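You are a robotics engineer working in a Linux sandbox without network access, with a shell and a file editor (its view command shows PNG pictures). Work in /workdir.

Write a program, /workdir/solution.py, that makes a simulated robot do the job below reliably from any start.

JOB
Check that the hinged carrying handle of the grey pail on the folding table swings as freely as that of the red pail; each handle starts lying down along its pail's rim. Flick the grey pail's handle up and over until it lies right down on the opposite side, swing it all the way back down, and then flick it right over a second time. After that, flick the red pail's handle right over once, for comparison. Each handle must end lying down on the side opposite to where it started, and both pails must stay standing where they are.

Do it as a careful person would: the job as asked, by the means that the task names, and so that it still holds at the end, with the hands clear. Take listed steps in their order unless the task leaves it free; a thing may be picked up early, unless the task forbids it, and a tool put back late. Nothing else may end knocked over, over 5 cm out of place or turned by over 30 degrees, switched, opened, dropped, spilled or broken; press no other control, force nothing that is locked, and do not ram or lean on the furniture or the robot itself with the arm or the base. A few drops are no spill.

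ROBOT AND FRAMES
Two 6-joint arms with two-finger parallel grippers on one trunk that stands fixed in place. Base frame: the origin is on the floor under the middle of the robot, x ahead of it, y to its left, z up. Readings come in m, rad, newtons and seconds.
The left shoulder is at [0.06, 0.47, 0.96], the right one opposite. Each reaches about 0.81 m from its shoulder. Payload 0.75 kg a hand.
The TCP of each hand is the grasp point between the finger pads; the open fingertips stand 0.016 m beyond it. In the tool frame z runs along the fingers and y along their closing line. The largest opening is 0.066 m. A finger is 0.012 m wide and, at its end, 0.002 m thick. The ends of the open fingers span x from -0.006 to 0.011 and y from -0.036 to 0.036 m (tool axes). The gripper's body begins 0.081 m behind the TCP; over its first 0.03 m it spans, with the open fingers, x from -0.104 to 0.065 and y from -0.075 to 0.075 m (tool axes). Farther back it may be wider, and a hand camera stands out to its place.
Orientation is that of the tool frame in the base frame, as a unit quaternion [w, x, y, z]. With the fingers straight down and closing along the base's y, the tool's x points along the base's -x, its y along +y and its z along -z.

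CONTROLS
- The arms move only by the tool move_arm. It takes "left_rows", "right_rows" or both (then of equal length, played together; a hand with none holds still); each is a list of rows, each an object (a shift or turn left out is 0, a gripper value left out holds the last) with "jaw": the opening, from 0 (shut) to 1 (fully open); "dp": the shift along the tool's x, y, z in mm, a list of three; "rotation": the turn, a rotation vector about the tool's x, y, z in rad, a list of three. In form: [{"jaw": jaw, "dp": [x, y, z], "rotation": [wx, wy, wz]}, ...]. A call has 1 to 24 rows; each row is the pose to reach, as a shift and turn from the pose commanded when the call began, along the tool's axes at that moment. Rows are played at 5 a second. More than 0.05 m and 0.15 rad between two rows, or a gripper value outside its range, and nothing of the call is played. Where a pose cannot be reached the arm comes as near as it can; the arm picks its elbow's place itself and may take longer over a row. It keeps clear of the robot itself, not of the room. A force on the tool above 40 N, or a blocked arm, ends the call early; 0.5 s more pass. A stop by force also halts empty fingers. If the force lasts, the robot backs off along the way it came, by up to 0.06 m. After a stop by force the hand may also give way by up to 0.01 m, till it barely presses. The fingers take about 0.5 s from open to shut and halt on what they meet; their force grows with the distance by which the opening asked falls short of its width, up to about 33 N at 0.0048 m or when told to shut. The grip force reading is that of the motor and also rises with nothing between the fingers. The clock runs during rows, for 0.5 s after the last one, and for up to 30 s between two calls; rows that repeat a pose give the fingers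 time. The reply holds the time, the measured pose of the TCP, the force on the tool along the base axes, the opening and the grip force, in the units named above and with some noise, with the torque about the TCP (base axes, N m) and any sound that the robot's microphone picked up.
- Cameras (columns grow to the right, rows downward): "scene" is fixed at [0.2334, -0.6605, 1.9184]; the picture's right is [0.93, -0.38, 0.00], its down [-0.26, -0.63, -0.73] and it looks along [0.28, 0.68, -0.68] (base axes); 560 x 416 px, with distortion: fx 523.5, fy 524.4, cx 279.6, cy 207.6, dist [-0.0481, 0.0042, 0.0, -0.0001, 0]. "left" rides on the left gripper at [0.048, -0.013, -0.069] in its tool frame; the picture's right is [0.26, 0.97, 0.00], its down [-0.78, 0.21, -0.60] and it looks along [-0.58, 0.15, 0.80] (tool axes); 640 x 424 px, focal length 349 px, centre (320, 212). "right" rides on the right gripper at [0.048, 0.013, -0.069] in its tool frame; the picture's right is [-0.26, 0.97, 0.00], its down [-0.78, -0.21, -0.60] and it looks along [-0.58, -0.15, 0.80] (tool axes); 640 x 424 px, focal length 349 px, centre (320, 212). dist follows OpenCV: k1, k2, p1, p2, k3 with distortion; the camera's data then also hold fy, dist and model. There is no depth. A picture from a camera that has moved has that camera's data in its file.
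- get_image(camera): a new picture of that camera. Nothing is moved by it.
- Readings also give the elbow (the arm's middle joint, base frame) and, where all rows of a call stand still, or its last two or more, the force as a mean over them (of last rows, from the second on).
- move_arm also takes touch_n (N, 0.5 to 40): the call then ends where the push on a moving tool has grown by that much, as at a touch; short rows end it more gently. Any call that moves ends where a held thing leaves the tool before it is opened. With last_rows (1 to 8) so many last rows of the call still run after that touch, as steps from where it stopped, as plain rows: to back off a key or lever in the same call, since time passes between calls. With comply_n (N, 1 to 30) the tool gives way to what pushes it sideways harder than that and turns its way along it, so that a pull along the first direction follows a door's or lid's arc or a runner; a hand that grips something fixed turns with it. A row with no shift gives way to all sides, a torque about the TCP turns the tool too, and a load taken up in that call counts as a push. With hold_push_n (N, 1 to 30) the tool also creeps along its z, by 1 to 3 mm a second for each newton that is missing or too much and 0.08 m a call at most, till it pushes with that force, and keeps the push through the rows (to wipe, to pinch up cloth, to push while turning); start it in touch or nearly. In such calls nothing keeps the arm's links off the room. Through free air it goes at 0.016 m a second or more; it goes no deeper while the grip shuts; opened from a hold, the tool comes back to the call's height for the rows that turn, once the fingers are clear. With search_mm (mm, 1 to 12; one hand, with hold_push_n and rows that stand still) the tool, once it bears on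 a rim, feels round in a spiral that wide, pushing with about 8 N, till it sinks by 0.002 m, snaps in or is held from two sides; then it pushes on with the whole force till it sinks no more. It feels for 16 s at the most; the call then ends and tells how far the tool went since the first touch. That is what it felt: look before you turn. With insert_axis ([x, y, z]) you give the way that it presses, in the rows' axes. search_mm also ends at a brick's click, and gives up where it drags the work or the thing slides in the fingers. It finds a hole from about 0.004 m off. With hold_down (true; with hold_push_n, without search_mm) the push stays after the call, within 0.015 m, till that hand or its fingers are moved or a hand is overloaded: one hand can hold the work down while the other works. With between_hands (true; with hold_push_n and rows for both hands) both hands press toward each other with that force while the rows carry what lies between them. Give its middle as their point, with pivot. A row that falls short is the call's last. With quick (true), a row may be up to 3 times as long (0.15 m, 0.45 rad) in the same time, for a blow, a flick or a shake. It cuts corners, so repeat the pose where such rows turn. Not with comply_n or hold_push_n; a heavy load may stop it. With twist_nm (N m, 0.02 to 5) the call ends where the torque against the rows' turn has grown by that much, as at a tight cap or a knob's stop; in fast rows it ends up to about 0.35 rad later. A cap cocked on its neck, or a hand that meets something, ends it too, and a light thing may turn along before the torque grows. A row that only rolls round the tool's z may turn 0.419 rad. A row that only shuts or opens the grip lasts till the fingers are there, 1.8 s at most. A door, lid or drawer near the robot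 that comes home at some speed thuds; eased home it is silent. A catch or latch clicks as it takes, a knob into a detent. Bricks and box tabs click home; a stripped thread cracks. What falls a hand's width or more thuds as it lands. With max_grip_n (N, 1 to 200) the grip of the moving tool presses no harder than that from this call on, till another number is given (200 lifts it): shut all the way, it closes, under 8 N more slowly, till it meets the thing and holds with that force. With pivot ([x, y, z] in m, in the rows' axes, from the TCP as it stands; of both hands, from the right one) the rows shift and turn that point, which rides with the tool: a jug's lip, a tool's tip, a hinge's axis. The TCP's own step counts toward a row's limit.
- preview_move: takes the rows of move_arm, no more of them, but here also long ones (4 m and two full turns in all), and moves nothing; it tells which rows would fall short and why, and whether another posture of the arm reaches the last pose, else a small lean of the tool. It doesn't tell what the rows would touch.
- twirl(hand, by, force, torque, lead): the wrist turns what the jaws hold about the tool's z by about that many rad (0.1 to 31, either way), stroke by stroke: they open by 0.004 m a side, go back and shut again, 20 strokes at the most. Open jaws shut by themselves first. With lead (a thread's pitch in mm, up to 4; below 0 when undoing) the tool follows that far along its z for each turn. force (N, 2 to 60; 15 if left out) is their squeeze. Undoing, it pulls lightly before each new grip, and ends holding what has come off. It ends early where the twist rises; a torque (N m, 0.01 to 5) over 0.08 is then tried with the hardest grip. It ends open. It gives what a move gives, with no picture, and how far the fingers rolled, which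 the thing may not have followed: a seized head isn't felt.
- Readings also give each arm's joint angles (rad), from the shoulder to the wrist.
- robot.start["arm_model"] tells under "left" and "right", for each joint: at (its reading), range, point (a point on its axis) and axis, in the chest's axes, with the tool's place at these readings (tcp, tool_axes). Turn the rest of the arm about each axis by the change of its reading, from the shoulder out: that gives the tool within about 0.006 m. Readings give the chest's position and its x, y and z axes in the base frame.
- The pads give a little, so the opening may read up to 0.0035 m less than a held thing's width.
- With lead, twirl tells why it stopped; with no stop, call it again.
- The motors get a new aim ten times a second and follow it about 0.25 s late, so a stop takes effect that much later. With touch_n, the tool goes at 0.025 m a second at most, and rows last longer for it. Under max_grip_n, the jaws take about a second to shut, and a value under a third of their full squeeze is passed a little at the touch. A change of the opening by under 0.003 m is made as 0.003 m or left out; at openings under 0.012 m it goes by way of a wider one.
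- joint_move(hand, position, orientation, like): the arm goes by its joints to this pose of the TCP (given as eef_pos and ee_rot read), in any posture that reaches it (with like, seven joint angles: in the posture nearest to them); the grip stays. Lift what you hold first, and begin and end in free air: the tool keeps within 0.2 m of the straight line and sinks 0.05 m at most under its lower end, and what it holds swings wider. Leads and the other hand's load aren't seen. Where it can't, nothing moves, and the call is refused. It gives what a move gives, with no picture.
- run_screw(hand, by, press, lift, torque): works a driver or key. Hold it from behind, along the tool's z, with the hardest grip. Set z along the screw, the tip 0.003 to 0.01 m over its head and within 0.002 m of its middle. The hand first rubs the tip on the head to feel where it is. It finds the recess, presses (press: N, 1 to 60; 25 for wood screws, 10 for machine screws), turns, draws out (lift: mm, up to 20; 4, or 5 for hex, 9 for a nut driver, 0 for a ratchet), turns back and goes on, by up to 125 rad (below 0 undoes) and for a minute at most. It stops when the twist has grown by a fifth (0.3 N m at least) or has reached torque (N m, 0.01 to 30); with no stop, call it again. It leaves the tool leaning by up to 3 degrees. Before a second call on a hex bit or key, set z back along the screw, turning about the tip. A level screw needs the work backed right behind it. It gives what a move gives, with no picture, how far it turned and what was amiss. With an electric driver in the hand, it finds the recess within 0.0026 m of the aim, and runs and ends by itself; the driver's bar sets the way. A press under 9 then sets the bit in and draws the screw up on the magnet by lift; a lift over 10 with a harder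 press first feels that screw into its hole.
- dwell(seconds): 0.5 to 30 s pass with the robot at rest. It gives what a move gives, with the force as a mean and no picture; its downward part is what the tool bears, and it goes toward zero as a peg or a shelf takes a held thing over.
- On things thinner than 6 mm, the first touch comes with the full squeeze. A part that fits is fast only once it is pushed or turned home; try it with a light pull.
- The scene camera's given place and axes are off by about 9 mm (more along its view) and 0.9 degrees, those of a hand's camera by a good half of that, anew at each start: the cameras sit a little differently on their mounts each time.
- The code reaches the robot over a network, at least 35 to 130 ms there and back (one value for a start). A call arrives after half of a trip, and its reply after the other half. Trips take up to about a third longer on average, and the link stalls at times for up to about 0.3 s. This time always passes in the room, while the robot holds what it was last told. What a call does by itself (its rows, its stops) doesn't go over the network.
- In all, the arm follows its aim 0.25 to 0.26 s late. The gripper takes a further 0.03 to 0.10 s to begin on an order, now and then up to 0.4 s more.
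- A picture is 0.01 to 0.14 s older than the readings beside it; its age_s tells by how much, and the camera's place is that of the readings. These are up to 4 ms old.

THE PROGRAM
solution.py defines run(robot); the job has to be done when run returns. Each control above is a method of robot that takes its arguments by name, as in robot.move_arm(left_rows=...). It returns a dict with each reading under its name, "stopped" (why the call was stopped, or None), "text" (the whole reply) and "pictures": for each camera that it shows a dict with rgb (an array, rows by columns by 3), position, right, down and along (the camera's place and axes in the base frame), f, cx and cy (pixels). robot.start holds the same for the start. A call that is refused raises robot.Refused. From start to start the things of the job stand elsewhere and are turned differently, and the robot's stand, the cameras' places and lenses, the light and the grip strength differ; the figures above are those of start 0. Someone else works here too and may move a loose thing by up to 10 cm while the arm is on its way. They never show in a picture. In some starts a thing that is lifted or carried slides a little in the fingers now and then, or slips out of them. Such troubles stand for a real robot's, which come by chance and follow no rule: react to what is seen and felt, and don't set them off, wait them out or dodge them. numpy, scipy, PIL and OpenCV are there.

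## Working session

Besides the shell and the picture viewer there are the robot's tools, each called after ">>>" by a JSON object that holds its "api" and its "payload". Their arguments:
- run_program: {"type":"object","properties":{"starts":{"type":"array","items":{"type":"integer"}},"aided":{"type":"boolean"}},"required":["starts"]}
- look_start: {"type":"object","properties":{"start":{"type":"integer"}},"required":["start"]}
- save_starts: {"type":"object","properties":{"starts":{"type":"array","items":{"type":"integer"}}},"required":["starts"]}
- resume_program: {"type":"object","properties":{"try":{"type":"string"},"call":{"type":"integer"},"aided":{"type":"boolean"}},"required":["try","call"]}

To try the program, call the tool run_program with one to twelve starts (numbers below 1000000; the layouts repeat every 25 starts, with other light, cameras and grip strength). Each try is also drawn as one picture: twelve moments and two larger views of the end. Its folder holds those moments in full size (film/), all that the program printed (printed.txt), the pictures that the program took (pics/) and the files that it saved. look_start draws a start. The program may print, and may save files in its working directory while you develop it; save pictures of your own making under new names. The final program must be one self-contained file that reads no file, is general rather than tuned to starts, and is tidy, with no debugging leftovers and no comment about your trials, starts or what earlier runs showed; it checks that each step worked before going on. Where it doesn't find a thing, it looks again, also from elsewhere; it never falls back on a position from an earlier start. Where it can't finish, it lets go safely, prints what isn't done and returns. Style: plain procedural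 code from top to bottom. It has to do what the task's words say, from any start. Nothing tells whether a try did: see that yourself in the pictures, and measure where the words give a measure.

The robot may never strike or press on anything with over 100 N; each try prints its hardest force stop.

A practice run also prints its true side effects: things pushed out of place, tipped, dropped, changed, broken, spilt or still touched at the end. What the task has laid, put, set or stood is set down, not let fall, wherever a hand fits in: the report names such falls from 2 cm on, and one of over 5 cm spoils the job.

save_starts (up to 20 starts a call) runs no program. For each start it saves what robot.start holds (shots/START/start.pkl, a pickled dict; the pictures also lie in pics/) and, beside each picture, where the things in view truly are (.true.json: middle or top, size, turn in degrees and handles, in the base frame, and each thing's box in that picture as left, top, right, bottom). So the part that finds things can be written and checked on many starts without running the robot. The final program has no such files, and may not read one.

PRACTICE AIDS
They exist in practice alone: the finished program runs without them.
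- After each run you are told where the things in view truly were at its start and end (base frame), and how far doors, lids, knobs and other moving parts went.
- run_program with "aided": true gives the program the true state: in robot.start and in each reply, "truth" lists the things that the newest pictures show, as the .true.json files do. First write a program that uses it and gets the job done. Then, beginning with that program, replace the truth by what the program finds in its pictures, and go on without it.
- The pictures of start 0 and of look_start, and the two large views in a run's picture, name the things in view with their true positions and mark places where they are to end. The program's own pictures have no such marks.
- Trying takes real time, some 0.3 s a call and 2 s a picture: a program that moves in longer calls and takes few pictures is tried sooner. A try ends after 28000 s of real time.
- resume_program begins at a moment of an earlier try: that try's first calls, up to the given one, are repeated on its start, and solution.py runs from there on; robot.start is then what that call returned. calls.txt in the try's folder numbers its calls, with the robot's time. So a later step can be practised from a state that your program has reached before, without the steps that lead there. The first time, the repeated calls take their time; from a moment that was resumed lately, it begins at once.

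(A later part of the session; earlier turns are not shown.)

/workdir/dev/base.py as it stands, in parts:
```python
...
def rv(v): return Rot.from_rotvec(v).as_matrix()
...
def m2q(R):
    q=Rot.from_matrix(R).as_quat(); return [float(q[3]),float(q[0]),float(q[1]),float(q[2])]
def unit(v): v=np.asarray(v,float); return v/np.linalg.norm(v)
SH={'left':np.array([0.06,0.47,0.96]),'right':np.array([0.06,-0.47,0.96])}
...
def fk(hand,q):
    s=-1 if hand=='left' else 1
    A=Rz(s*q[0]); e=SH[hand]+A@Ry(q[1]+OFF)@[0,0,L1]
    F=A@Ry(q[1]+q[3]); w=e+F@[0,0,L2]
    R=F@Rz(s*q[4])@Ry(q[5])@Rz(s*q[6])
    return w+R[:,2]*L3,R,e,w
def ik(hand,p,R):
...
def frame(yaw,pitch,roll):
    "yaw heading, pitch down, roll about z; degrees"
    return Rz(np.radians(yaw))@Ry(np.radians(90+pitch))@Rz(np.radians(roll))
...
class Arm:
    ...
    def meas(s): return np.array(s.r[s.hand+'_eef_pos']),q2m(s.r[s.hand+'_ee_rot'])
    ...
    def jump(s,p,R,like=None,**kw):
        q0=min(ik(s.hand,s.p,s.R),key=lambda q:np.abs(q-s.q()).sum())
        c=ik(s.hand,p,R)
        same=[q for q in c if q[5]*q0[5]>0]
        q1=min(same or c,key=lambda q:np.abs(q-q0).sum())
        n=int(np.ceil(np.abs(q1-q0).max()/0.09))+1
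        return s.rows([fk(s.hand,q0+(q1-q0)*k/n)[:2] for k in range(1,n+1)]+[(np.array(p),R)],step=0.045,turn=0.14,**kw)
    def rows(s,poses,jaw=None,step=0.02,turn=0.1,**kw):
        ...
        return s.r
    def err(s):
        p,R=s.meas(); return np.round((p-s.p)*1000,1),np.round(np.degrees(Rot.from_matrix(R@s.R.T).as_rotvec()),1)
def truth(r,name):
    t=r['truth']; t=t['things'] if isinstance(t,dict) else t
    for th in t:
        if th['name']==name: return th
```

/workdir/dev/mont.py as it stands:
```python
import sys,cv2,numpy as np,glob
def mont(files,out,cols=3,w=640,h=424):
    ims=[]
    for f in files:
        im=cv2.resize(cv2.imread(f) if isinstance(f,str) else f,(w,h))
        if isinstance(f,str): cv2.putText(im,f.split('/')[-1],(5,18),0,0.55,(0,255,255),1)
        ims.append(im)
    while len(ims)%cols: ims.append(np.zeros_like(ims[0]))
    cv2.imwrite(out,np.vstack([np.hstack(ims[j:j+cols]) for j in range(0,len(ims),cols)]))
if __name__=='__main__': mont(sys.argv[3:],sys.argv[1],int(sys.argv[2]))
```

>>> {"api": "run_program", "payload": {"starts": [0], "aided": true}}

```text
start 0: the program ran to its end; ended at 39 s after 29 calls; force stops 0; side effects: well pail was pushed out of place; well pail/bail is still touched; picture: runs/009_start0/film.png
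truly, at the start (base frame, m): well pail handle middle [0.577, 0.174, 1.094], turned to 93.0 degrees (shut 93.0, open -93.0); flush pail handle middle [0.666, -0.26, 1.094], turned to 93.0 degrees (shut 93.0, open -93.0); flush pail middle [0.55, -0.26, 1.0], turned 90.0 degrees; soap bar drawer middle [0.485, -0.362, 0.776], slid to 0.0 (shut 0.0, open 0.27)
truly, at the end (base frame, m): well pail handle middle [0.555, 0.223, 1.107], turned to 86.6 degrees (shut 93.0, open -93.0); flush pail handle middle [0.666, -0.26, 1.094], turned to 93.0 degrees (shut 93.0, open -93.0); well pail middle [0.495, 0.124, 1.0], turned 149.0 degrees; rolled socks middle [0.805, 0.135, 0.91], turned 110.0 degrees
truly, parts that move: well pail handle turns from 93 (shut) to -93 (open) degrees: 93 at the start, 86.6 to 93 on the way, 86.6 at the end; flush pail handle turns from 93 (shut) to -93 (open) degrees: 93 at the start, 93 to 93 on the way, 93 at the end; soap bar drawer slides from 0 (shut) to 270 (open) mm: 0 at the start, 0 to 0 on the way, 0 at the end; moth block drawer slides from 0 (shut) to 270 (open) mm: 0 at the start, 0 to 0 on the way, 0 at the end
pre left 93.0 [0.515, 0.077, 1.1] (array([-1.9,  0.6,  4.9]), array([ 0.4, -0.4,  0. ])) [0.6, 1.6, 6.0] 23.8
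in left 93.0 [0.515, 0.077, 1.1] (array([-4.1, -0. , -1.5]), array([0.6, 0.5, 0. ])) [-12.8, 5.5, 0.2] 25.5
in right 93.0 [0.515, 0.077, 1.1] (array([-4.1, -0. , -1.5]), array([0.6, 0.5, 0. ])) [-12.8, 5.5, 0.2] 25.5
up0.02 left 93.0 [0.515, 0.077, 1.1] (array([  0.3,  -1.5, -14.3]), array([ 0.9,  1.6, -0.2])) [-2.3, 0.9, -7.8] 27.1
up right 93.0 [0.515, 0.077, 1.1] (array([  0.3,  -1.5, -14.3]), array([ 0.9,  1.6, -0.2])) [-2.3, 0.9, -7.8] 27.1
up0.035 left 93.0 [0.515, 0.077, 1.1] (array([  4.7,  -2. , -20.8]), array([ 1. ,  2.2, -0.2])) [0.6, -0.4, -9.7] 28.4
up right 93.0 [0.515, 0.077, 1.1] (array([  4.7,  -2. , -20.8]), array([ 1. ,  2.2, -0.2])) [0.6, -0.4, -9.7] 28.4
up0.05 left 88.7 [0.518, 0.07, 1.103] (array([  6.7,   0.3, -22.8]), array([1.2, 2.5, 0.2])) [2.4, 1.4, -11.2] 29.8
up right 88.7 [0.518, 0.07, 1.103] (array([  6.7,   0.3, -22.8]), array([1.2, 2.5, 0.2])) [2.4, 1.4, -11.2] 29.8
STOPPED None clock: 31.3
left_eef_pos: [0.4889, 0.1832, 1.1548]
left_ee_rot: [0.675, 0.699, 0.18, 0.154]
left_force: [2.4, 0.0, -11.1]
left_ft_torque: [-0.21, -0.05, -0.36]
left_width: 0.066
left_finger_force: 0.0
left_joint angles: [0.314, 0.035, 0.0, 1.857, 1.827, 0.812, 2.761]
left_elbow: [0.1269, 0.4479, 1.2579]
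right_eef_pos: [0.318, -0.0473, 1.3277]
right_ee_rot: [-0.224, 0.677, 0.208, 0.669]
right_force (array([  7. ,   0.3, -25.2]), array([1.4, 2.5, 0. ]))
up0.065 left 87.3 [0.521, 0.059, 1.107] (array([  7. ,   0.3, -25.2]), array([1.4, 2.5, 0. ])) [2.4, 0.0, -11.1] 31.3
up right 87.3 [0.521, 0.059, 1.107] (array([  7. ,   0.3, -25.2]), array([1.4, 2.5, 0. ])) [2.4, 0.0, -11.1] 31.3
up0.035 left 87.5 [0.516, 0.074, 1.1] (array([  3.8,  -2.1, -12.8]), array([1.1, 1.4, 0. ])) [13.6, -6.2, 0.4] 33.5
up right 87.5 [0.516, 0.074, 1.1] (array([  3.8,  -2.1, -12.8]), array([1.1, 1.4, 0. ])) [13.6, -6.2, 0.4] 33.5
out left 86.6 [0.495, 0.124, 1.1] (array([  7.2,  -2.9, -11.4]), array([0.7, 1.5, 0.2])) [16.2, -5.0, -0.7] 35.5
out right 86.6 [0.495, 0.124, 1.1] (array([  7.2,  -2.9, -11.4]), array([0.7, 1.5, 0.2])) [16.2, -5.0, -0.7] 35.5
```

```bash
cd /workdir; python3 - <<'E'
import pickle,sys,cv2,numpy as np
sys.path.insert(0,'dev')
from mont import mont
log=pickle.load(open('runs/009_start0/log.pkl','rb'))
print([r['tag'] for r in log])
g=lambda im:(255*(im/255.)**0.7).astype(np.uint8)
mont([g(list(log[i]['pictures'].values())[0]['rgb'][:,:,::-1]) for i in (0,1,2,5,9,10,11,13,14)],'/tmp/a.png',3)
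E
```

```text
['pre', 'in', 'in', 'up0.02', 'up', 'up0.035', 'up', 'up0.05', 'up', 'up0.065', 'up', 'up0.035', 'up', 'out', 'out']
```

View /tmp/a.png

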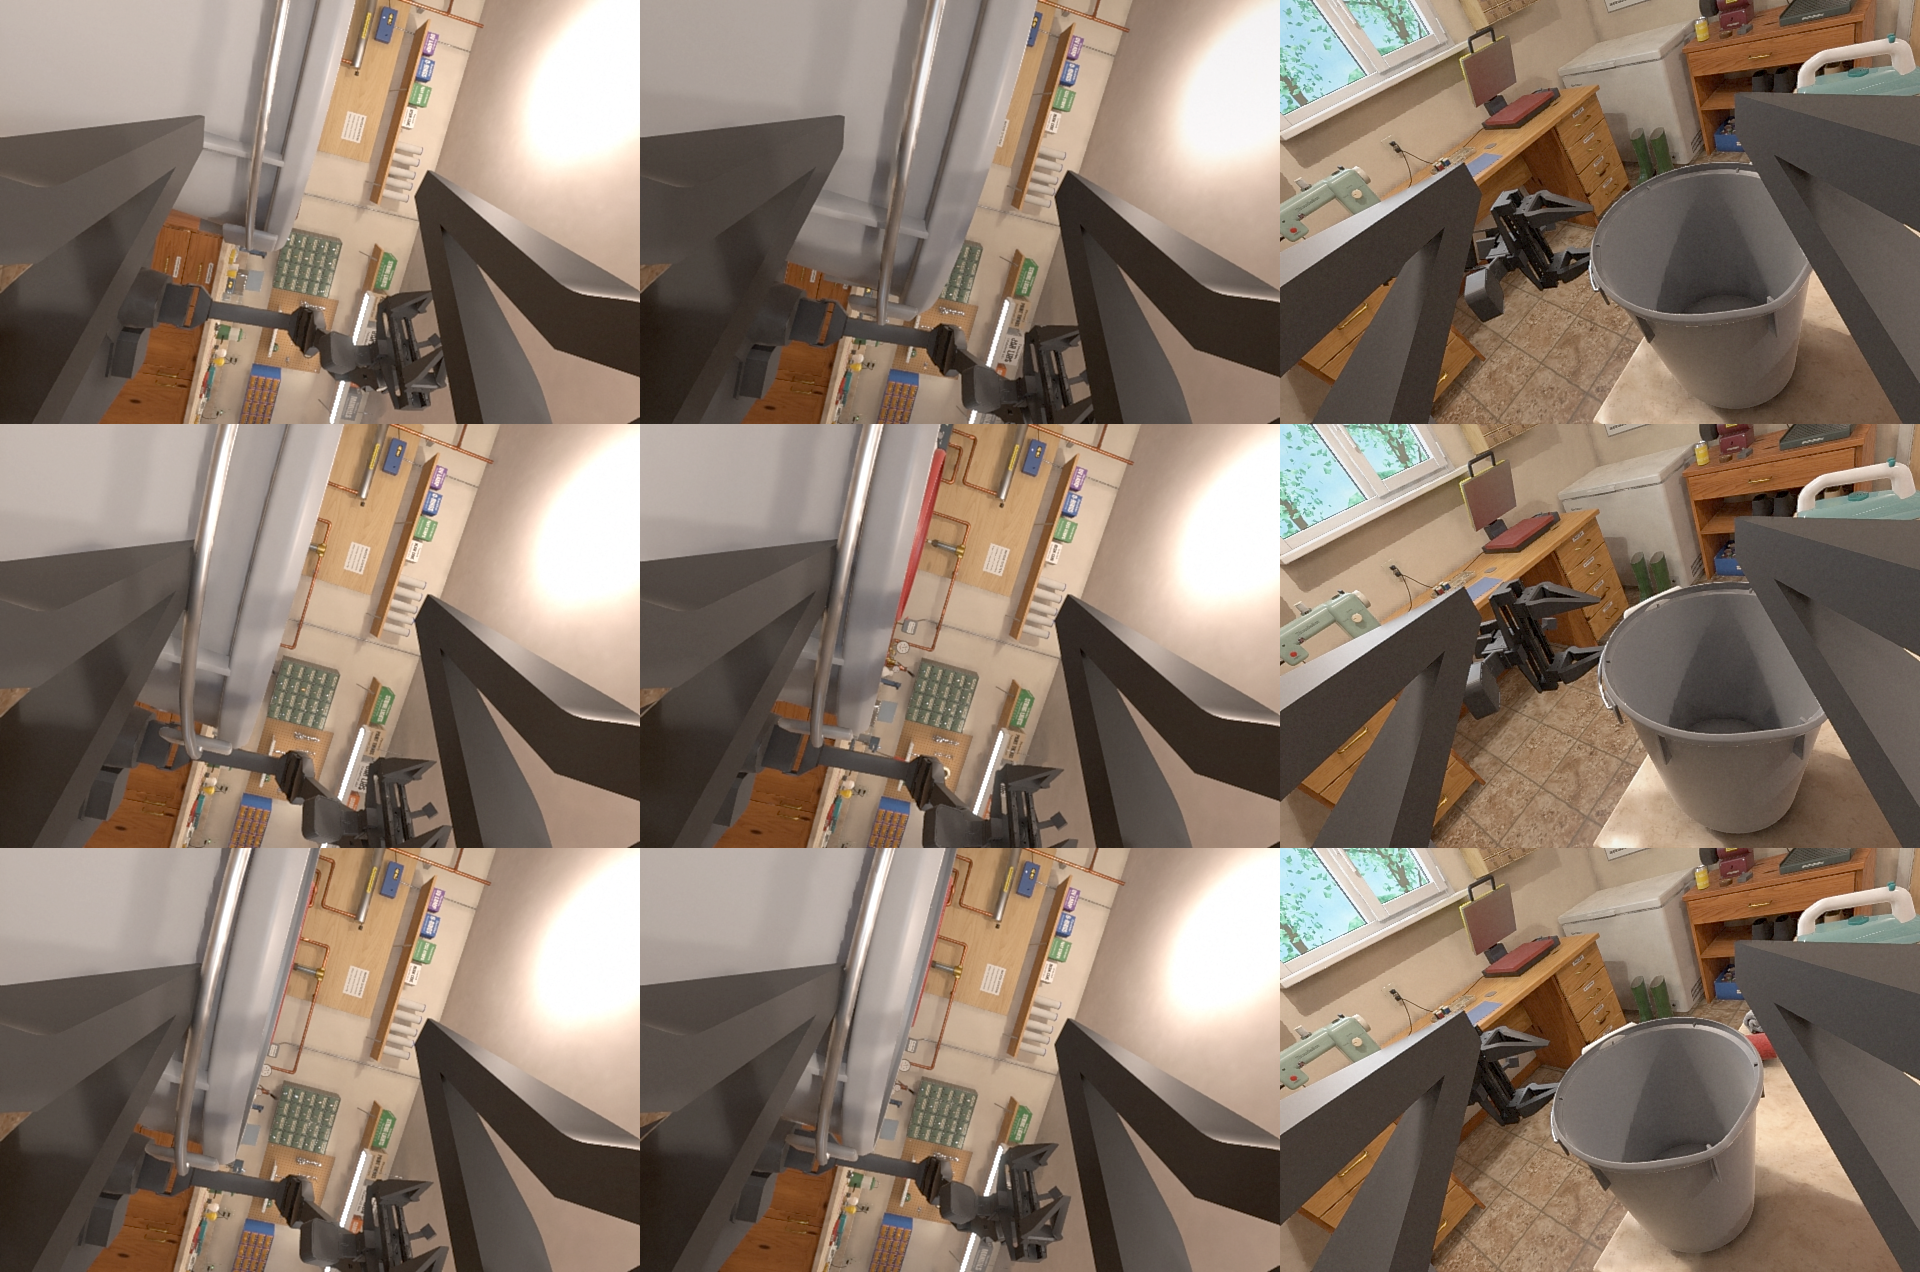

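```bash
cd /workdir/dev; cat > e3.py <<'E'
def run(robot):
    L=Arm(robot,'left')
    log=[]
    for p,R in ((np.array([0.48,0.42,1.15]),frame(-55,0,90)),(np.array([0.3,0.3,1.25]),frame(-10,20,0))):
        L.jump(p,R)
        q0=min(ik('left',p,R),key=lambda q:np.abs(q-L.q()).sum())
        seq=[0.0,0.01,0.02,0.03,0.04,0.06,0.08,0.10,0.10,0.10,0.09,0.08,0.07,0.06,0.05,0.04,0.02,0,-0.02,-0.04,-0.04,-0.03,-0.02,-0.01,0,0.02,0.04]
        for d in seq:
            q=q0+d*np.array([-1,-1,0,-1,1,1,-1])
            r=L.rows([fk('left',q)[:2]]*2,step=0.045,turn=0.14)
            log.append((q,L.q(),r['clock']))
            print('%5.2f'%d,np.round((L.q()-q)*1000).astype(int),L.err()[0],r['clock'])
        r=robot.dwell(seconds=5);L.r=r; print('dwell',np.round((L.q()-q)*1000).astype(int))
    pickle.dump(log,open('log.pkl','wb'))
E
cat base.py e3.py > ../solution.py
```

```text
(no output)
```

>>> {"api": "run_program", "payload": {"starts": [0], "aided": true}}

```text
start 0: the program ran to its end; ended at 83 s after 60 calls; force stops 0; side effects: none; picture: runs/010_start0/film.png
truly, at the start (base frame, m): well pail handle middle [0.577, 0.174, 1.094], turned to 93.0 degrees (shut 93.0, open -93.0); flush pail handle middle [0.666, -0.26, 1.094], turned to 93.0 degrees (shut 93.0, open -93.0); flush pail middle [0.55, -0.26, 1.0], turned 90.0 degrees; soap bar drawer middle [0.485, -0.362, 0.776], slid to 0.0 (shut 0.0, open 0.27)
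truly, at the end (base frame, m): well pail handle middle [0.577, 0.174, 1.094], turned to 93.0 degrees (shut 93.0, open -93.0); flush pail handle middle [0.666, -0.26, 1.094], turned to 93.0 degrees (shut 93.0, open -93.0); flush pail middle [0.55, -0.26, 1.0], turned 90.0 degrees; well pail middle [0.515, 0.077, 1.0], turned 147.0 degrees; soap bar drawer middle [0.485, -0.362, 0.776], slid to 0.0 (shut 0.0, open 0.27)
truly, parts that move: well pail handle turns from 93 (shut) to -93 (open) degrees: 93 at the start, 93 to 93 on the way, 93 at the end; flush pail handle turns from 93 (shut) to -93 (open) degrees: 93 at the start, 93 to 93 on the way, 93 at the end; soap bar drawer slides from 0 (shut) to 270 (open) mm: 0 at the start, 0 to 0 on the way, 0 at the end
0 11 -7 -7  1] [  6.9   3.5 -15.1] 16.8
 0.10 [ 1 29  0 11 -7 -7  1] [  6.9   3.5 -15.1] 17.8
 0.09 [-5 19  0  1 -2  3  3] [ 3.4  4.  -7.2] 18.8
 0.08 [-5  9  0 -7 -3 -2 -2] [ 2.2  2.7 -1.2] 19.8
 0.07 [ -4  -1   0 -10   0   4   0] [-1.1  1.4  4. ] 20.8
 0.06 [ -7   0   0 -10   0   4  -1] [-0.8  2.4  4.1] 21.8
 0.05 [-5 -3  0 -9 -2  0  1] [-0.6  2.2  3.8] 22.8
 0.04 [ -6  -5   0 -11  -5   5   0] [-1.4  1.3  4.5] 23.8
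 0.02 [-9 -4  0 -8 -4  4  1] [-0.9  3.5  3.4] 24.7
 0.00 [-4 -1  0 -7  2  4 -3] [-0.7  2.1  3.3] 25.7
-0.02 [-5 -9  0 -4 -6  3  3] [-2.2  1.6  4.3] 26.7
-0.04 [-4 -6  0 -5 -1  3 -1] [-1.   1.   3.6] 27.7
-0.04 [-2 -6  0 -5 -1  3 -1] [-1.   1.   3.6] 28.7
-0.03 [ 4  4  0  5 -3 -7  3] [ 0.1 -1.2 -4.4] 29.6
-0.02 [  9  14   0  13  -7 -10   8] [  0.5  -2.7 -11.4] 30.6
-0.01 [  7  21   0  14  -5 -10   2] [  1.6  -1.5 -14.5] 31.6
 0.00 [ 6 24  0 12 -8 -8  4] [  2.4  -0.8 -14.6] 32.6
 0.02 [ 7 21  0 20 -6 -7 -1] [  1.9  -1.2 -15.7] 33.6
 0.04 [  1  22   0  21 -10  -1  -2] [  2.    1.  -16.4] 34.6
dwell [ -1  22   0  19 -10  -1  -2]
 0.00 [-8 22  0 -2  9  2 -8] [ 2.9 -3.5 -6.3] 51.9
 0.01 [-9 23  0  6  6 -8 -4] [ 3.3 -5.8 -8. ] 52.9
 0.02 [-2 19  0  4  5 -6 -8] [ 1.7 -5.9 -6.2] 53.9
 0.03 [ 2 17  0  7 -2 -4 -3] [ 1.4 -5.4 -6.2] 54.9
 0.04 [ 7 22  0  3 -1  5 -3] [ 1.4 -5.7 -6.4] 55.9
 0.06 [13 15  0  4 -7 13  1] [ 0.2 -4.5 -5.4] 56.8
 0.08 [12 13  0  4 -6  7 -2] [ 0.2 -4.4 -4.5] 57.8
 0.10 [20 19  0  0 -9 17  3] [ 0.  -5.6 -4.5] 58.8
 0.10 [20 19  0  0 -9 17  3] [ 0.  -5.5 -4.4] 59.8
 0.10 [20 19  0  0 -9 17  3] [ 0.  -5.5 -4.4] 60.8
 0.09 [ 21   7   0  -6 -11  24   8] [-1.6 -1.3 -0.4] 61.8
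 0.08 [17 -3  0 -6 -8 27  4] [-3.1  2.8  1.3] 62.8
 0.07 [ 14 -11   0  -4  -7  24   8] [-3.8  4.9  2. ] 63.8
 0.06 [10 -6  0 -9  2 17 -1] [-3.   3.2  3.1] 64.8
 0.05 [ 8 -2  0 -5 -6 15  5] [-1.8  2.3  1.7] 65.8
 0.04 [ 7 -5  0 -9  2 14 -2] [-2.3  2.8  2.7] 66.8
 0.02 [ 3 -2  0 -7  1  6  3] [-1.3  1.3  2.2] 67.8
 0.00 [ -3  10   0 -13   4   9  -1] [0.7 0.  1.8] 68.7
-0.02 [  0   0   0 -10   5  10   3] [-0.4  2.   2.4] 69.7
-0.04 [ -5   4   0 -16   9   7 -12] [0.5 1.3 3.4] 70.7
-0.04 [ -5   4   0 -16   9   7 -12] [0.5 1.3 3.4] 71.7
-0.03 [ 3 14  0 -6 -1  2 -2] [ 0.3 -3.9 -1.5] 72.7
-0.02 [ 5 24  0  0  3  4 -2] [ 1.  -6.5 -7.2] 73.6
-0.01 [ 3 24  0  2  2  3 -6] [ 1.3 -5.9 -6.8] 74.6
 0.00 [11 25  0  5 -6  5  2] [ 1.1 -7.  -7.5] 75.6
 0.02 [ 19  19   0   9 -11   8   8] [-0.4 -7.2 -7.3] 76.6
 0.04 [12 23  0  5 -5  4  0] [ 1.  -7.6 -6.8] 77.6
dwell [12 23  0  5 -3  4  0]
```

```bash
cd /workdir; cat $(ls -d runs/* | tail -1)/printed.txt
```

```text
 0.00 [  3  -8   0  -5 -10   1   0] [-2.2 -2.   2.8] 8.8
 0.01 [  2   2   0   5 -11  -6   8] [-0.5 -0.6 -5.2] 9.8
 0.02 [ 0 12  0 15 -9 -5  4] [  0.8   0.4 -11.2] 10.8
 0.03 [  3  22   0  18  -9 -10  -1] [  3.3   0.9 -16. ] 11.7
 0.04 [ 4 27  0 15 -5 -6  2] [  4.1   0.1 -16. ] 12.7
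 0.06 [ 2 22  0 18 -4 -7  1] [  4.    1.5 -14.6] 13.9
 0.08 [ 4 25  0 15 -6 -9  3] [  5.7   1.6 -15.7] 14.9
 0.10 [ 1 29  0 11 -7 -7  1] [  6.9   3.5 -15.2] 15.8
 0.10 [ 1 29  0 11 -7 -7  1] [  6.9   3.5 -15.1] 16.8
 0.10 [ 1 29  0 11 -7 -7  1] [  6.9   3.5 -15.1] 17.8
 0.09 [-5 19  0  1 -2  3  3] [ 3.4  4.  -7.2] 18.8
 0.08 [-5  9  0 -7 -3 -2 -2] [ 2.2  2.7 -1.2] 19.8
 0.07 [ -4  -1   0 -10   0   4   0] [-1.1  1.4  4. ] 20.8
 0.06 [ -7   0   0 -10   0   4  -1] [-0.8  2.4  4.1] 21.8
 0.05 [-5 -3  0 -9 -2  0  1] [-0.6  2.2  3.8] 22.8
 0.04 [ -6  -5   0 -11  -5   5   0] [-1.4  1.3  4.5] 23.8
 0.02 [-9 -4  0 -8 -4  4  1] [-0.9  3.5  3.4] 24.7
 0.00 [-4 -1  0 -7  2  4 -3] [-0.7  2.1  3.3] 25.7
-0.02 [-5 -9  0 -4 -6  3  3] [-2.2  1.6  4.3] 26.7
-0.04 [-4 -6  0 -5 -1  3 -1] [-1.   1.   3.6] 27.7
-0.04 [-2 -6  0 -5 -1  3 -1] [-1.   1.   3.6] 28.7
-0.03 [ 4  4  0  5 -3 -7  3] [ 0.1 -1.2 -4.4] 29.6
-0.02 [  9  14   0  13  -7 -10   8] [  0.5  -2.7 -11.4] 30.6
-0.01 [  7  21   0  14  -5 -10   2] [  1.6  -1.5 -14.5] 31.6
 0.00 [ 6 24  0 12 -8 -8  4] [  2.4  -0.8 -14.6] 32.6
 0.02 [ 7 21  0 20 -6 -7 -1] [  1.9  -1.2 -15.7] 33.6
 0.04 [  1  22   0  21 -10  -1  -2] [  2.    1.  -16.4] 34.6
dwell [ -1  22   0  19 -10  -1  -2]
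 0.00 [-8 22  0 -2  9  2 -8] [ 2.9 -3.5 -6.3] 51.9
 0.01 [-9 23  0  6  6 -8 -4] [ 3.3 -5.8 -8. ] 52.9
 0.02 [-2 19  0  4  5 -6 -8] [ 1.7 -5.9 -6.2] 53.9
 0.03 [ 2 17  0  7 -2 -4 -3] [ 1.4 -5.4 -6.2] 54.9
 0.04 [ 7 22  0  3 -1  5 -3] [ 1.4 -5.7 -6.4] 55.9
 0.06 [13 15  0  4 -7 13  1] [ 0.2 -4.5 -5.4] 56.8
 0.08 [12 13  0  4 -6  7 -2] [ 0.2 -4.4 -4.5] 57.8
 0.10 [20 19  0  0 -9 17  3] [ 0.  -5.6 -4.5] 58.8
 0.10 [20 19  0  0 -9 17  3] [ 0.  -5.5 -4.4] 59.8
 0.10 [20 19  0  0 -9 17  3] [ 0.  -5.5 -4.4] 60.8
 0.09 [ 21   7   0  -6 -11  24   8] [-1.6 -1.3 -0.4] 61.8
 0.08 [17 -3  0 -6 -8 27  4] [-3.1  2.8  1.3] 62.8
 0.07 [ 14 -11   0  -4  -7  24   8] [-3.8  4.9  2. ] 63.8
 0.06 [10 -6  0 -9  2 17 -1] [-3.   3.2  3.1] 64.8
 0.05 [ 8 -2  0 -5 -6 15  5] [-1.8  2.3  1.7] 65.8
 0.04 [ 7 -5  0 -9  2 14 -2] [-2.3  2.8  2.7] 66.8
 0.02 [ 3 -2  0 -7  1  6  3] [-1.3  1.3  2.2] 67.8
 0.00 [ -3  10   0 -13   4   9  -1] [0.7 0.  1.8] 68.7
-0.02 [  0   0   0 -10   5  10   3] [-0.4  2.   2.4] 69.7
-0.04 [ -5   4   0 -16   9   7 -12] [0.5 1.3 3.4] 70.7
-0.04 [ -5   4   0 -16   9   7 -12] [0.5 1.3 3.4] 71.7
-0.03 [ 3 14  0 -6 -1  2 -2] [ 0.3 -3.9 -1.5] 72.7
-0.02 [ 5 24  0  0  3  4 -2] [ 1.  -6.5 -7.2] 73.6
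-0.01 [ 3 24  0  2  2  3 -6] [ 1.3 -5.9 -6.8] 74.6
 0.00 [11 25  0  5 -6  5  2] [ 1.1 -7.  -7.5] 75.6
 0.02 [ 19  19   0   9 -11   8   8] [-0.4 -7.2 -7.3] 76.6
 0.04 [12 23  0  5 -5  4  0] [ 1.  -7.6 -6.8] 77.6
dwell [12 23  0  5 -3  4  0]
```

```bash
cd /workdir/dev; python3 - <<'E'
s=open('base.py').read()
new='''    def near(s,p,R,q0=None):
        q0=s.q() if q0 is None else q0
        return min(ik(s.hand,p,R),key=lambda q:np.abs(q-q0).sum())
    def servo(s,poses,n=1,**kw):
        "follow poses with friction feed-forward"
        D=np.array([5,14,0,12,4,5,2])*1e-3
        if not hasattr(s,'bias'): s.bias=np.array([0,10,0,4,0,0,0])*1e-3
        for it in range(n):
            q=s.q();q0=q;out=[]
            for p,R in poses:
                q1=s.near(p,R,q);sg=np.clip((q1-q)/0.003,-1,1);qc=q1-s.bias+sg*D
                out.append(fk(s.hand,qc)[:2]);q=q1
            s.rows(out+out[-1:],step=0.045,turn=0.14,**kw)
            e=s.q()-q
            s.bias=s.bias+0.6*np.clip(e,-0.01,0.01)*(np.abs(sg)>0.99)
            poses=poses[-1:]
            s.e=np.round((s.meas()[0]-poses[-1][0])*1000,1)
            if np.abs(s.e).max()<1.2: break
        return s.r
    def err(s):'''
s=s.replace("    def err(s):",new).replace(">25 or",">35 or")
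open('base.py','w').write(s)
E
cat > e4.py <<'E'
def run(robot):
    log=[]
    L=Arm(robot,'left');Rr=Arm(robot,'right')
    def shot(cam,tag):
        r=robot.get_image(camera=cam); r['tag']=tag; r['L']=L.meas(); r['Lq']=L.q(); log.append(r)
        t=truth(r,'well pail handle'); print(tag,t['now'],t['pivot'],t['axis'],L.e,np.round(L.bias*1000))
    t=truth(robot.start,'well pail handle');c=np.array(t['pivot']);u=np.array(t['handles'][0])-c;u[2]=0;u=unit(u);a=np.cross([0,0,1],u)
    al=np.radians(48); rad=np.cos(al)*a+np.sin(al)*u
    head=np.degrees(np.arctan2(-a[1],-a[0]))-15
    R0=frame(head,0,-90); down=R0[:,1]*np.sign(-R0[2,1])
    tip=c+rad*0.117+[0,0,-0.007]
    p0=tip-0.016*R0[:,2]-0.033*down
    def at(th,off=np.zeros(3)):
        M=rv(-a*np.radians(th)); return c+M@(p0+off-c),M@R0
    L.jump(np.array([0.35,0.42,1.25]),frame(-20,50,-30));L.jump(*at(0,-R0[:,2]*0.06+[0,0,0.05]))
    L.servo([at(0,-R0[:,2]*0.05+[0,0,-0.012])],3); shot('left','pre')
    L.servo([at(0,-R0[:,2]*d+[0,0,-0.012]) for d in (0.035,0.02,0.01,0)],3); shot('left','in')
    prev=-8
    for th in (0,8,16,24,32,20,10,32,45,60,75,60,75,90,100,110,120,135):
        L.servo([at(x) for x in np.linspace(prev,th,4)[1:]],2); shot('left','th%d'%th); prev=th
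    robot.dwell(seconds=3); shot('left','dwell')
    pickle.dump(log,open('log.pkl','wb'))
E
cat base.py e4.py > ../solution.py
cat > mock.py <<'E'
import pickle,json,sys,runpy,numpy as np
from base import *
class Mock:
    class Refused(Exception): pass
    def __init__(s,n):
        s.start=pickle.load(open(f'/workdir/shots/{n}/start.pkl','rb'));s.start['truth']=json.load(open(f'/workdir/shots/{n}/pics/000_scene.true.json'))['things']
        s.r=dict(s.start);s.P={h:(np.array(s.r[h+'_eef_pos']),frame(0,90,0)) for h in SH}
    def get_image(s,camera): return dict(s.r)
    def dwell(s,seconds): return dict(s.r)
    def move_arm(s,**kw):
        for h in SH:
            p0,R0=s.P[h]
            for row in kw.get(h+'_rows',[]):
                p,R=p0+R0@np.array(row.get('dp',[0,0,0]))/1000,R0@rv(row.get('rotation',[0,0,0]))
                q0=np.array(s.r[h+'_joint angles']);c=ik(h,p,R)
                if not c: print('MOCK no ik',h,p);break
                q=min(c,key=lambda q:np.abs(q-q0).sum())
                if np.abs(q-q0).max()>0.5: print('MOCK jump',h,q0.round(2),q.round(2))
                s.P[h]=p,R;s.r[h+'_joint angles']=q.tolist();s.r[h+'_eef_pos']=p.tolist();s.r[h+'_ee_rot']=m2q(R)
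        return dict(s.r)
if __name__=='__main__':
    import os;os.chdir('/tmp');runpy.run_path('/workdir/solution.py')['run'](Mock(int(sys.argv[1])))
E
python3 mock.py 0 | tail -25
```

```text
pre 93.0 [0.515, 0.077, 1.1] [-0.84, 0.54, 0.0] [-2.1 -2.8 -5.8] [ 2. 11.  0.  8.  2.  2. -1.]
in 93.0 [0.515, 0.077, 1.1] [-0.84, 0.54, 0.0] [ 4.2 -1.3  4.3] [ 5. 11.  0.  2.  4. -2. -2.]
th0 93.0 [0.515, 0.077, 1.1] [-0.84, 0.54, 0.0] [ 0.2  2.2 -9.8] [ 5. 10.  0.  2.  2. -4. -2.]
th8 93.0 [0.515, 0.077, 1.1] [-0.84, 0.54, 0.0] [  0.7   2.  -10.6] [ 5. 10.  0.  2.  2. -5. -2.]
th16 93.0 [0.515, 0.077, 1.1] [-0.84, 0.54, 0.0] [  0.9   1.7 -11.2] [ 5. 10.  0.  2.  2. -5. -2.]
th24 93.0 [0.515, 0.077, 1.1] [-0.84, 0.54, 0.0] [  1.1   1.5 -11.6] [ 5. 10.  0.  2.  2. -5. -1.]
th32 93.0 [0.515, 0.077, 1.1] [-0.84, 0.54, 0.0] [  1.3   1.2 -11.9] [ 5. 10.  0.  2.  2. -5. -1.]
th20 93.0 [0.515, 0.077, 1.1] [-0.84, 0.54, 0.0] [-4.3 -0.4 21.5] [ 3.  6.  0.  2.  3. -3. -2.]
th10 93.0 [0.515, 0.077, 1.1] [-0.84, 0.54, 0.0] [-3.7 -1.4 20.3] [ 2.  5.  0.  2.  4. -2. -1.]
th32 93.0 [0.515, 0.077, 1.1] [-0.84, 0.54, 0.0] [  2.7   1.7 -14.3] [ 4.  5.  0.  2.  2. -4.  1.]
th45 93.0 [0.515, 0.077, 1.1] [-0.84, 0.54, 0.0] [  2.6   0.7 -15.3] [ 5.  5.  0.  2.  2. -5.  2.]
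th60 93.0 [0.515, 0.077, 1.1] [-0.84, 0.54, 0.0] [-2.3  5.5  2.9] [ 5. -1.  0.  2.  2. -3.  2.]
th75 93.0 [0.515, 0.077, 1.1] [-0.84, 0.54, 0.0] [-2.6  4.9  2.6] [ 5. -1.  0.  2.  2. -2.  2.]
th60 93.0 [0.515, 0.077, 1.1] [-0.84, 0.54, 0.0] [ 2.6 -6.2 -2.5] [ 3. -1.  0.  2.  3. -4.  1.]
th75 93.0 [0.515, 0.077, 1.1] [-0.84, 0.54, 0.0] [-1.6  6.1  2.5] [ 4. -1.  0.  2.  2. -2.  2.]
th90 93.0 [0.515, 0.077, 1.1] [-0.84, 0.54, 0.0] [-1.9  5.4  2.2] [ 5. -1.  0.  2.  2. -2.  2.]
th100 93.0 [0.515, 0.077, 1.1] [-0.84, 0.54, 0.0] [-1.8  5.2  2. ] [ 5. -1.  0.  2.  2. -2.  1.]
th110 93.0 [0.515, 0.077, 1.1] [-0.84, 0.54, 0.0] [-1.3  4.8  4.7] [ 5. -1.  0.  8.  2. -2.  1.]
th120 93.0 [0.515, 0.077, 1.1] [-0.84, 0.54, 0.0] [-0.3  3.5 12.1] [ 5. -1.  0.  8.  2. -2. -1.]
th135 93.0 [0.515, 0.077, 1.1] [-0.84, 0.54, 0.0] [ 0.8  1.8 18.4] [ 5. -1.  0.  4.  2. -2. -2.]
dwell 93.0 [0.515, 0.077, 1.1] [-0.84, 0.54, 0.0] [ 0.8  1.8 18.4] [ 5. -1.  0.  4.  2. -2. -2.]
```

>>> {"api": "run_program", "payload": {"starts": [0], "aided": true}}

```text
start 0: the program ran to its end; ended at 61 s after 64 calls; force stops 0; side effects: well pail is still touched; picture: runs/011_start0/film.png
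truly, at the start (base frame, m): well pail handle middle [0.577, 0.174, 1.094], turned to 93.0 degrees (shut 93.0, open -93.0); flush pail handle middle [0.666, -0.26, 1.094], turned to 93.0 degrees (shut 93.0, open -93.0); flush pail middle [0.55, -0.26, 1.0], turned 90.0 degrees; soap bar drawer middle [0.485, -0.362, 0.776], slid to 0.0 (shut 0.0, open 0.27)
truly, at the end (base frame, m): well pail handle middle [0.54, 0.162, 1.094], turned to 93.0 degrees (shut 93.0, open -93.0); flush pail handle middle [0.666, -0.26, 1.094], turned to 93.0 degrees (shut 93.0, open -93.0); well pail middle [0.503, 0.053, 1.0], turned 161.0 degrees; flush pail middle [0.55, -0.26, 1.0], turned 90.0 degrees; moth block drawer middle [0.485, -0.038, 0.776], slid to 0.0 (shut 0.0, open 0.27); soap bar drawer middle [0.485, -0.362, 0.776], slid to 0.0 (shut 0.0, open 0.27)
truly, parts that move: well pail handle turns from 93 (shut) to -93 (open) degrees: 93 at the start, 36.1 to 93 on the way, 93 at the end; flush pail handle turns from 93 (shut) to -93 (open) degrees: 93 at the start, 93 to 93 on the way, 93 at the end; soap bar drawer slides from 0 (shut) to 270 (open) mm: 0 at the start, 0 to 0 on the way, 0 at the end; moth block drawer slides from 0 (shut) to 270 (open) mm: 0 at the start, 0 to 0 on the way, 0 at the end
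pre 93.0 [0.515, 0.077, 1.1] [-0.84, 0.54, 0.0] [-0.3  0.4 -0.3] [-1.  9.  0.  2. -6. -4.  6.]
in 93.0 [0.515, 0.076, 1.1] [-0.84, 0.54, 0.0] [-0.6 -0.6  2.3] [ 1.  8.  0.  3. -3. -5.  4.]
th0 93.0 [0.516, 0.074, 1.1] [-0.84, 0.54, 0.0] [-1.4  0.8 -4.9] [  7.  13.   0.   7.   9. -11.  -8.]
th8 88.1 [0.516, 0.074, 1.1] [-0.85, 0.53, 0.0] [-1.2  0.4 -2.2] [ 5. 19.  0.  3. -3. -9.  0.]
th16 82.2 [0.516, 0.076, 1.102] [-0.85, 0.53, 0.02] [-1.2  1.1 -1.8] [ 2. 20.  0.  3. -7. -8.  3.]
th24 81.0 [0.517, 0.073, 1.105] [-0.86, 0.51, 0.06] [-0.3  1.7 -2.1] [  1.  25.   0.  -1. -16.  -4.  15.]
th32 67.4 [0.512, 0.072, 1.1] [-0.87, 0.48, 0.0] [-2.5  1.5 -4.7] [ -0.  20.   0.  -1. -28.  -4.  27.]
th20 74.6 [0.513, 0.069, 1.1] [-0.88, 0.48, 0.0] [-0.7  0.5  3. ] [ -4.  12.   0.   0. -28.  -5.  21.]
th10 83.8 [0.512, 0.068, 1.1] [-0.88, 0.48, 0.0] [1.2 0.3 3.3] [ -4.  11.   0.  -2. -18.  -6.  20.]
th32 69.3 [0.511, 0.067, 1.1] [-0.89, 0.46, 0.0] [ 0.6  1.4 -4.8] [ -2.  19.   0.  -1. -19.  -4.  23.]
th45 57.1 [0.509, 0.065, 1.1] [-0.9, 0.44, 0.0] [-2.8  0.  -3.4] [  4.  15.   0.   2. -20.  -6.  23.]
th60 45.0 [0.509, 0.063, 1.1] [-0.91, 0.42, 0.0] [-0.7  3.  -3.5] [  5.  13.   0.  -1. -32.   6.  35.]
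th75 38.1 [0.503, 0.053, 1.1] [-0.95, 0.32, 0.0] [-2.9  0.1 -3.5] [  5.  13.   0.   1. -28.  10.  27.]
th60 93.0 [0.503, 0.053, 1.1] [-0.95, 0.32, 0.0] [-0.5 -0.8  4.2] [  5.  14.   0.  -0. -40.  12.  39.]
th75 93.0 [0.503, 0.053, 1.1] [-0.95, 0.32, 0.0] [-1.4 -0.3 -0.5] [  4.  10.   0.  -0. -28.  11.  27.]
th90 93.0 [0.503, 0.053, 1.1] [-0.95, 0.32, 0.0] [-0.8 -0.4 -7.1] [  5.  16.   0.  -4. -16.  11.  15.]
th100 93.0 [0.503, 0.053, 1.1] [-0.95, 0.32, 0.0] [ 0.4  2.6 -4.7] [ 3. 15.  0. -0. -4. 11.  3.]
th110 93.0 [0.503, 0.053, 1.1] [-0.95, 0.32, 0.0] [-0.7 -0.4  1.3] [ 3. 12.  0. -2. -1.  6. -4.]
th120 93.0 [0.503, 0.053, 1.1] [-0.95, 0.32, 0.0] [ 1.1  1.  -3.4] [  3.  18.   0.  -2.  11.  10. -15.]
th135 93.0 [0.503, 0.053, 1.1] [-0.95, 0.32, 0.0] [-0.7  0.4  1. ] [  4.  17.   0.  -2.  12.   5. -22.]
dwell 93.0 [0.503, 0.053, 1.1] [-0.95, 0.32, 0.0] [-0.7  0.4  1. ] [  4.  17.   0.  -2.  12.   5. -22.]
```

```bash
cd /workdir; python3 - <<'E'
import pickle,sys,cv2,numpy as np
sys.path.insert(0,'dev')
from mont import mont
log=pickle.load(open('runs/011_start0/log.pkl','rb'))
print([r['tag'] for r in log])
g=lambda im:(255*(im/255.)**0.8).astype(np.uint8)
mont([g(list(log[i]['pictures'].values())[0]['rgb'][:,:,::-1]) for i in (0,1,3,5,6,9,10,11,12)],'/tmp/a.png',3,560,371)
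E
```

```text
['pre', 'in', 'th0', 'th8', 'th16', 'th24', 'th32', 'th20', 'th10', 'th32', 'th45', 'th60', 'th75', 'th60', 'th75', 'th90', 'th100', 'th110', 'th120', 'th135', 'dwell']
```

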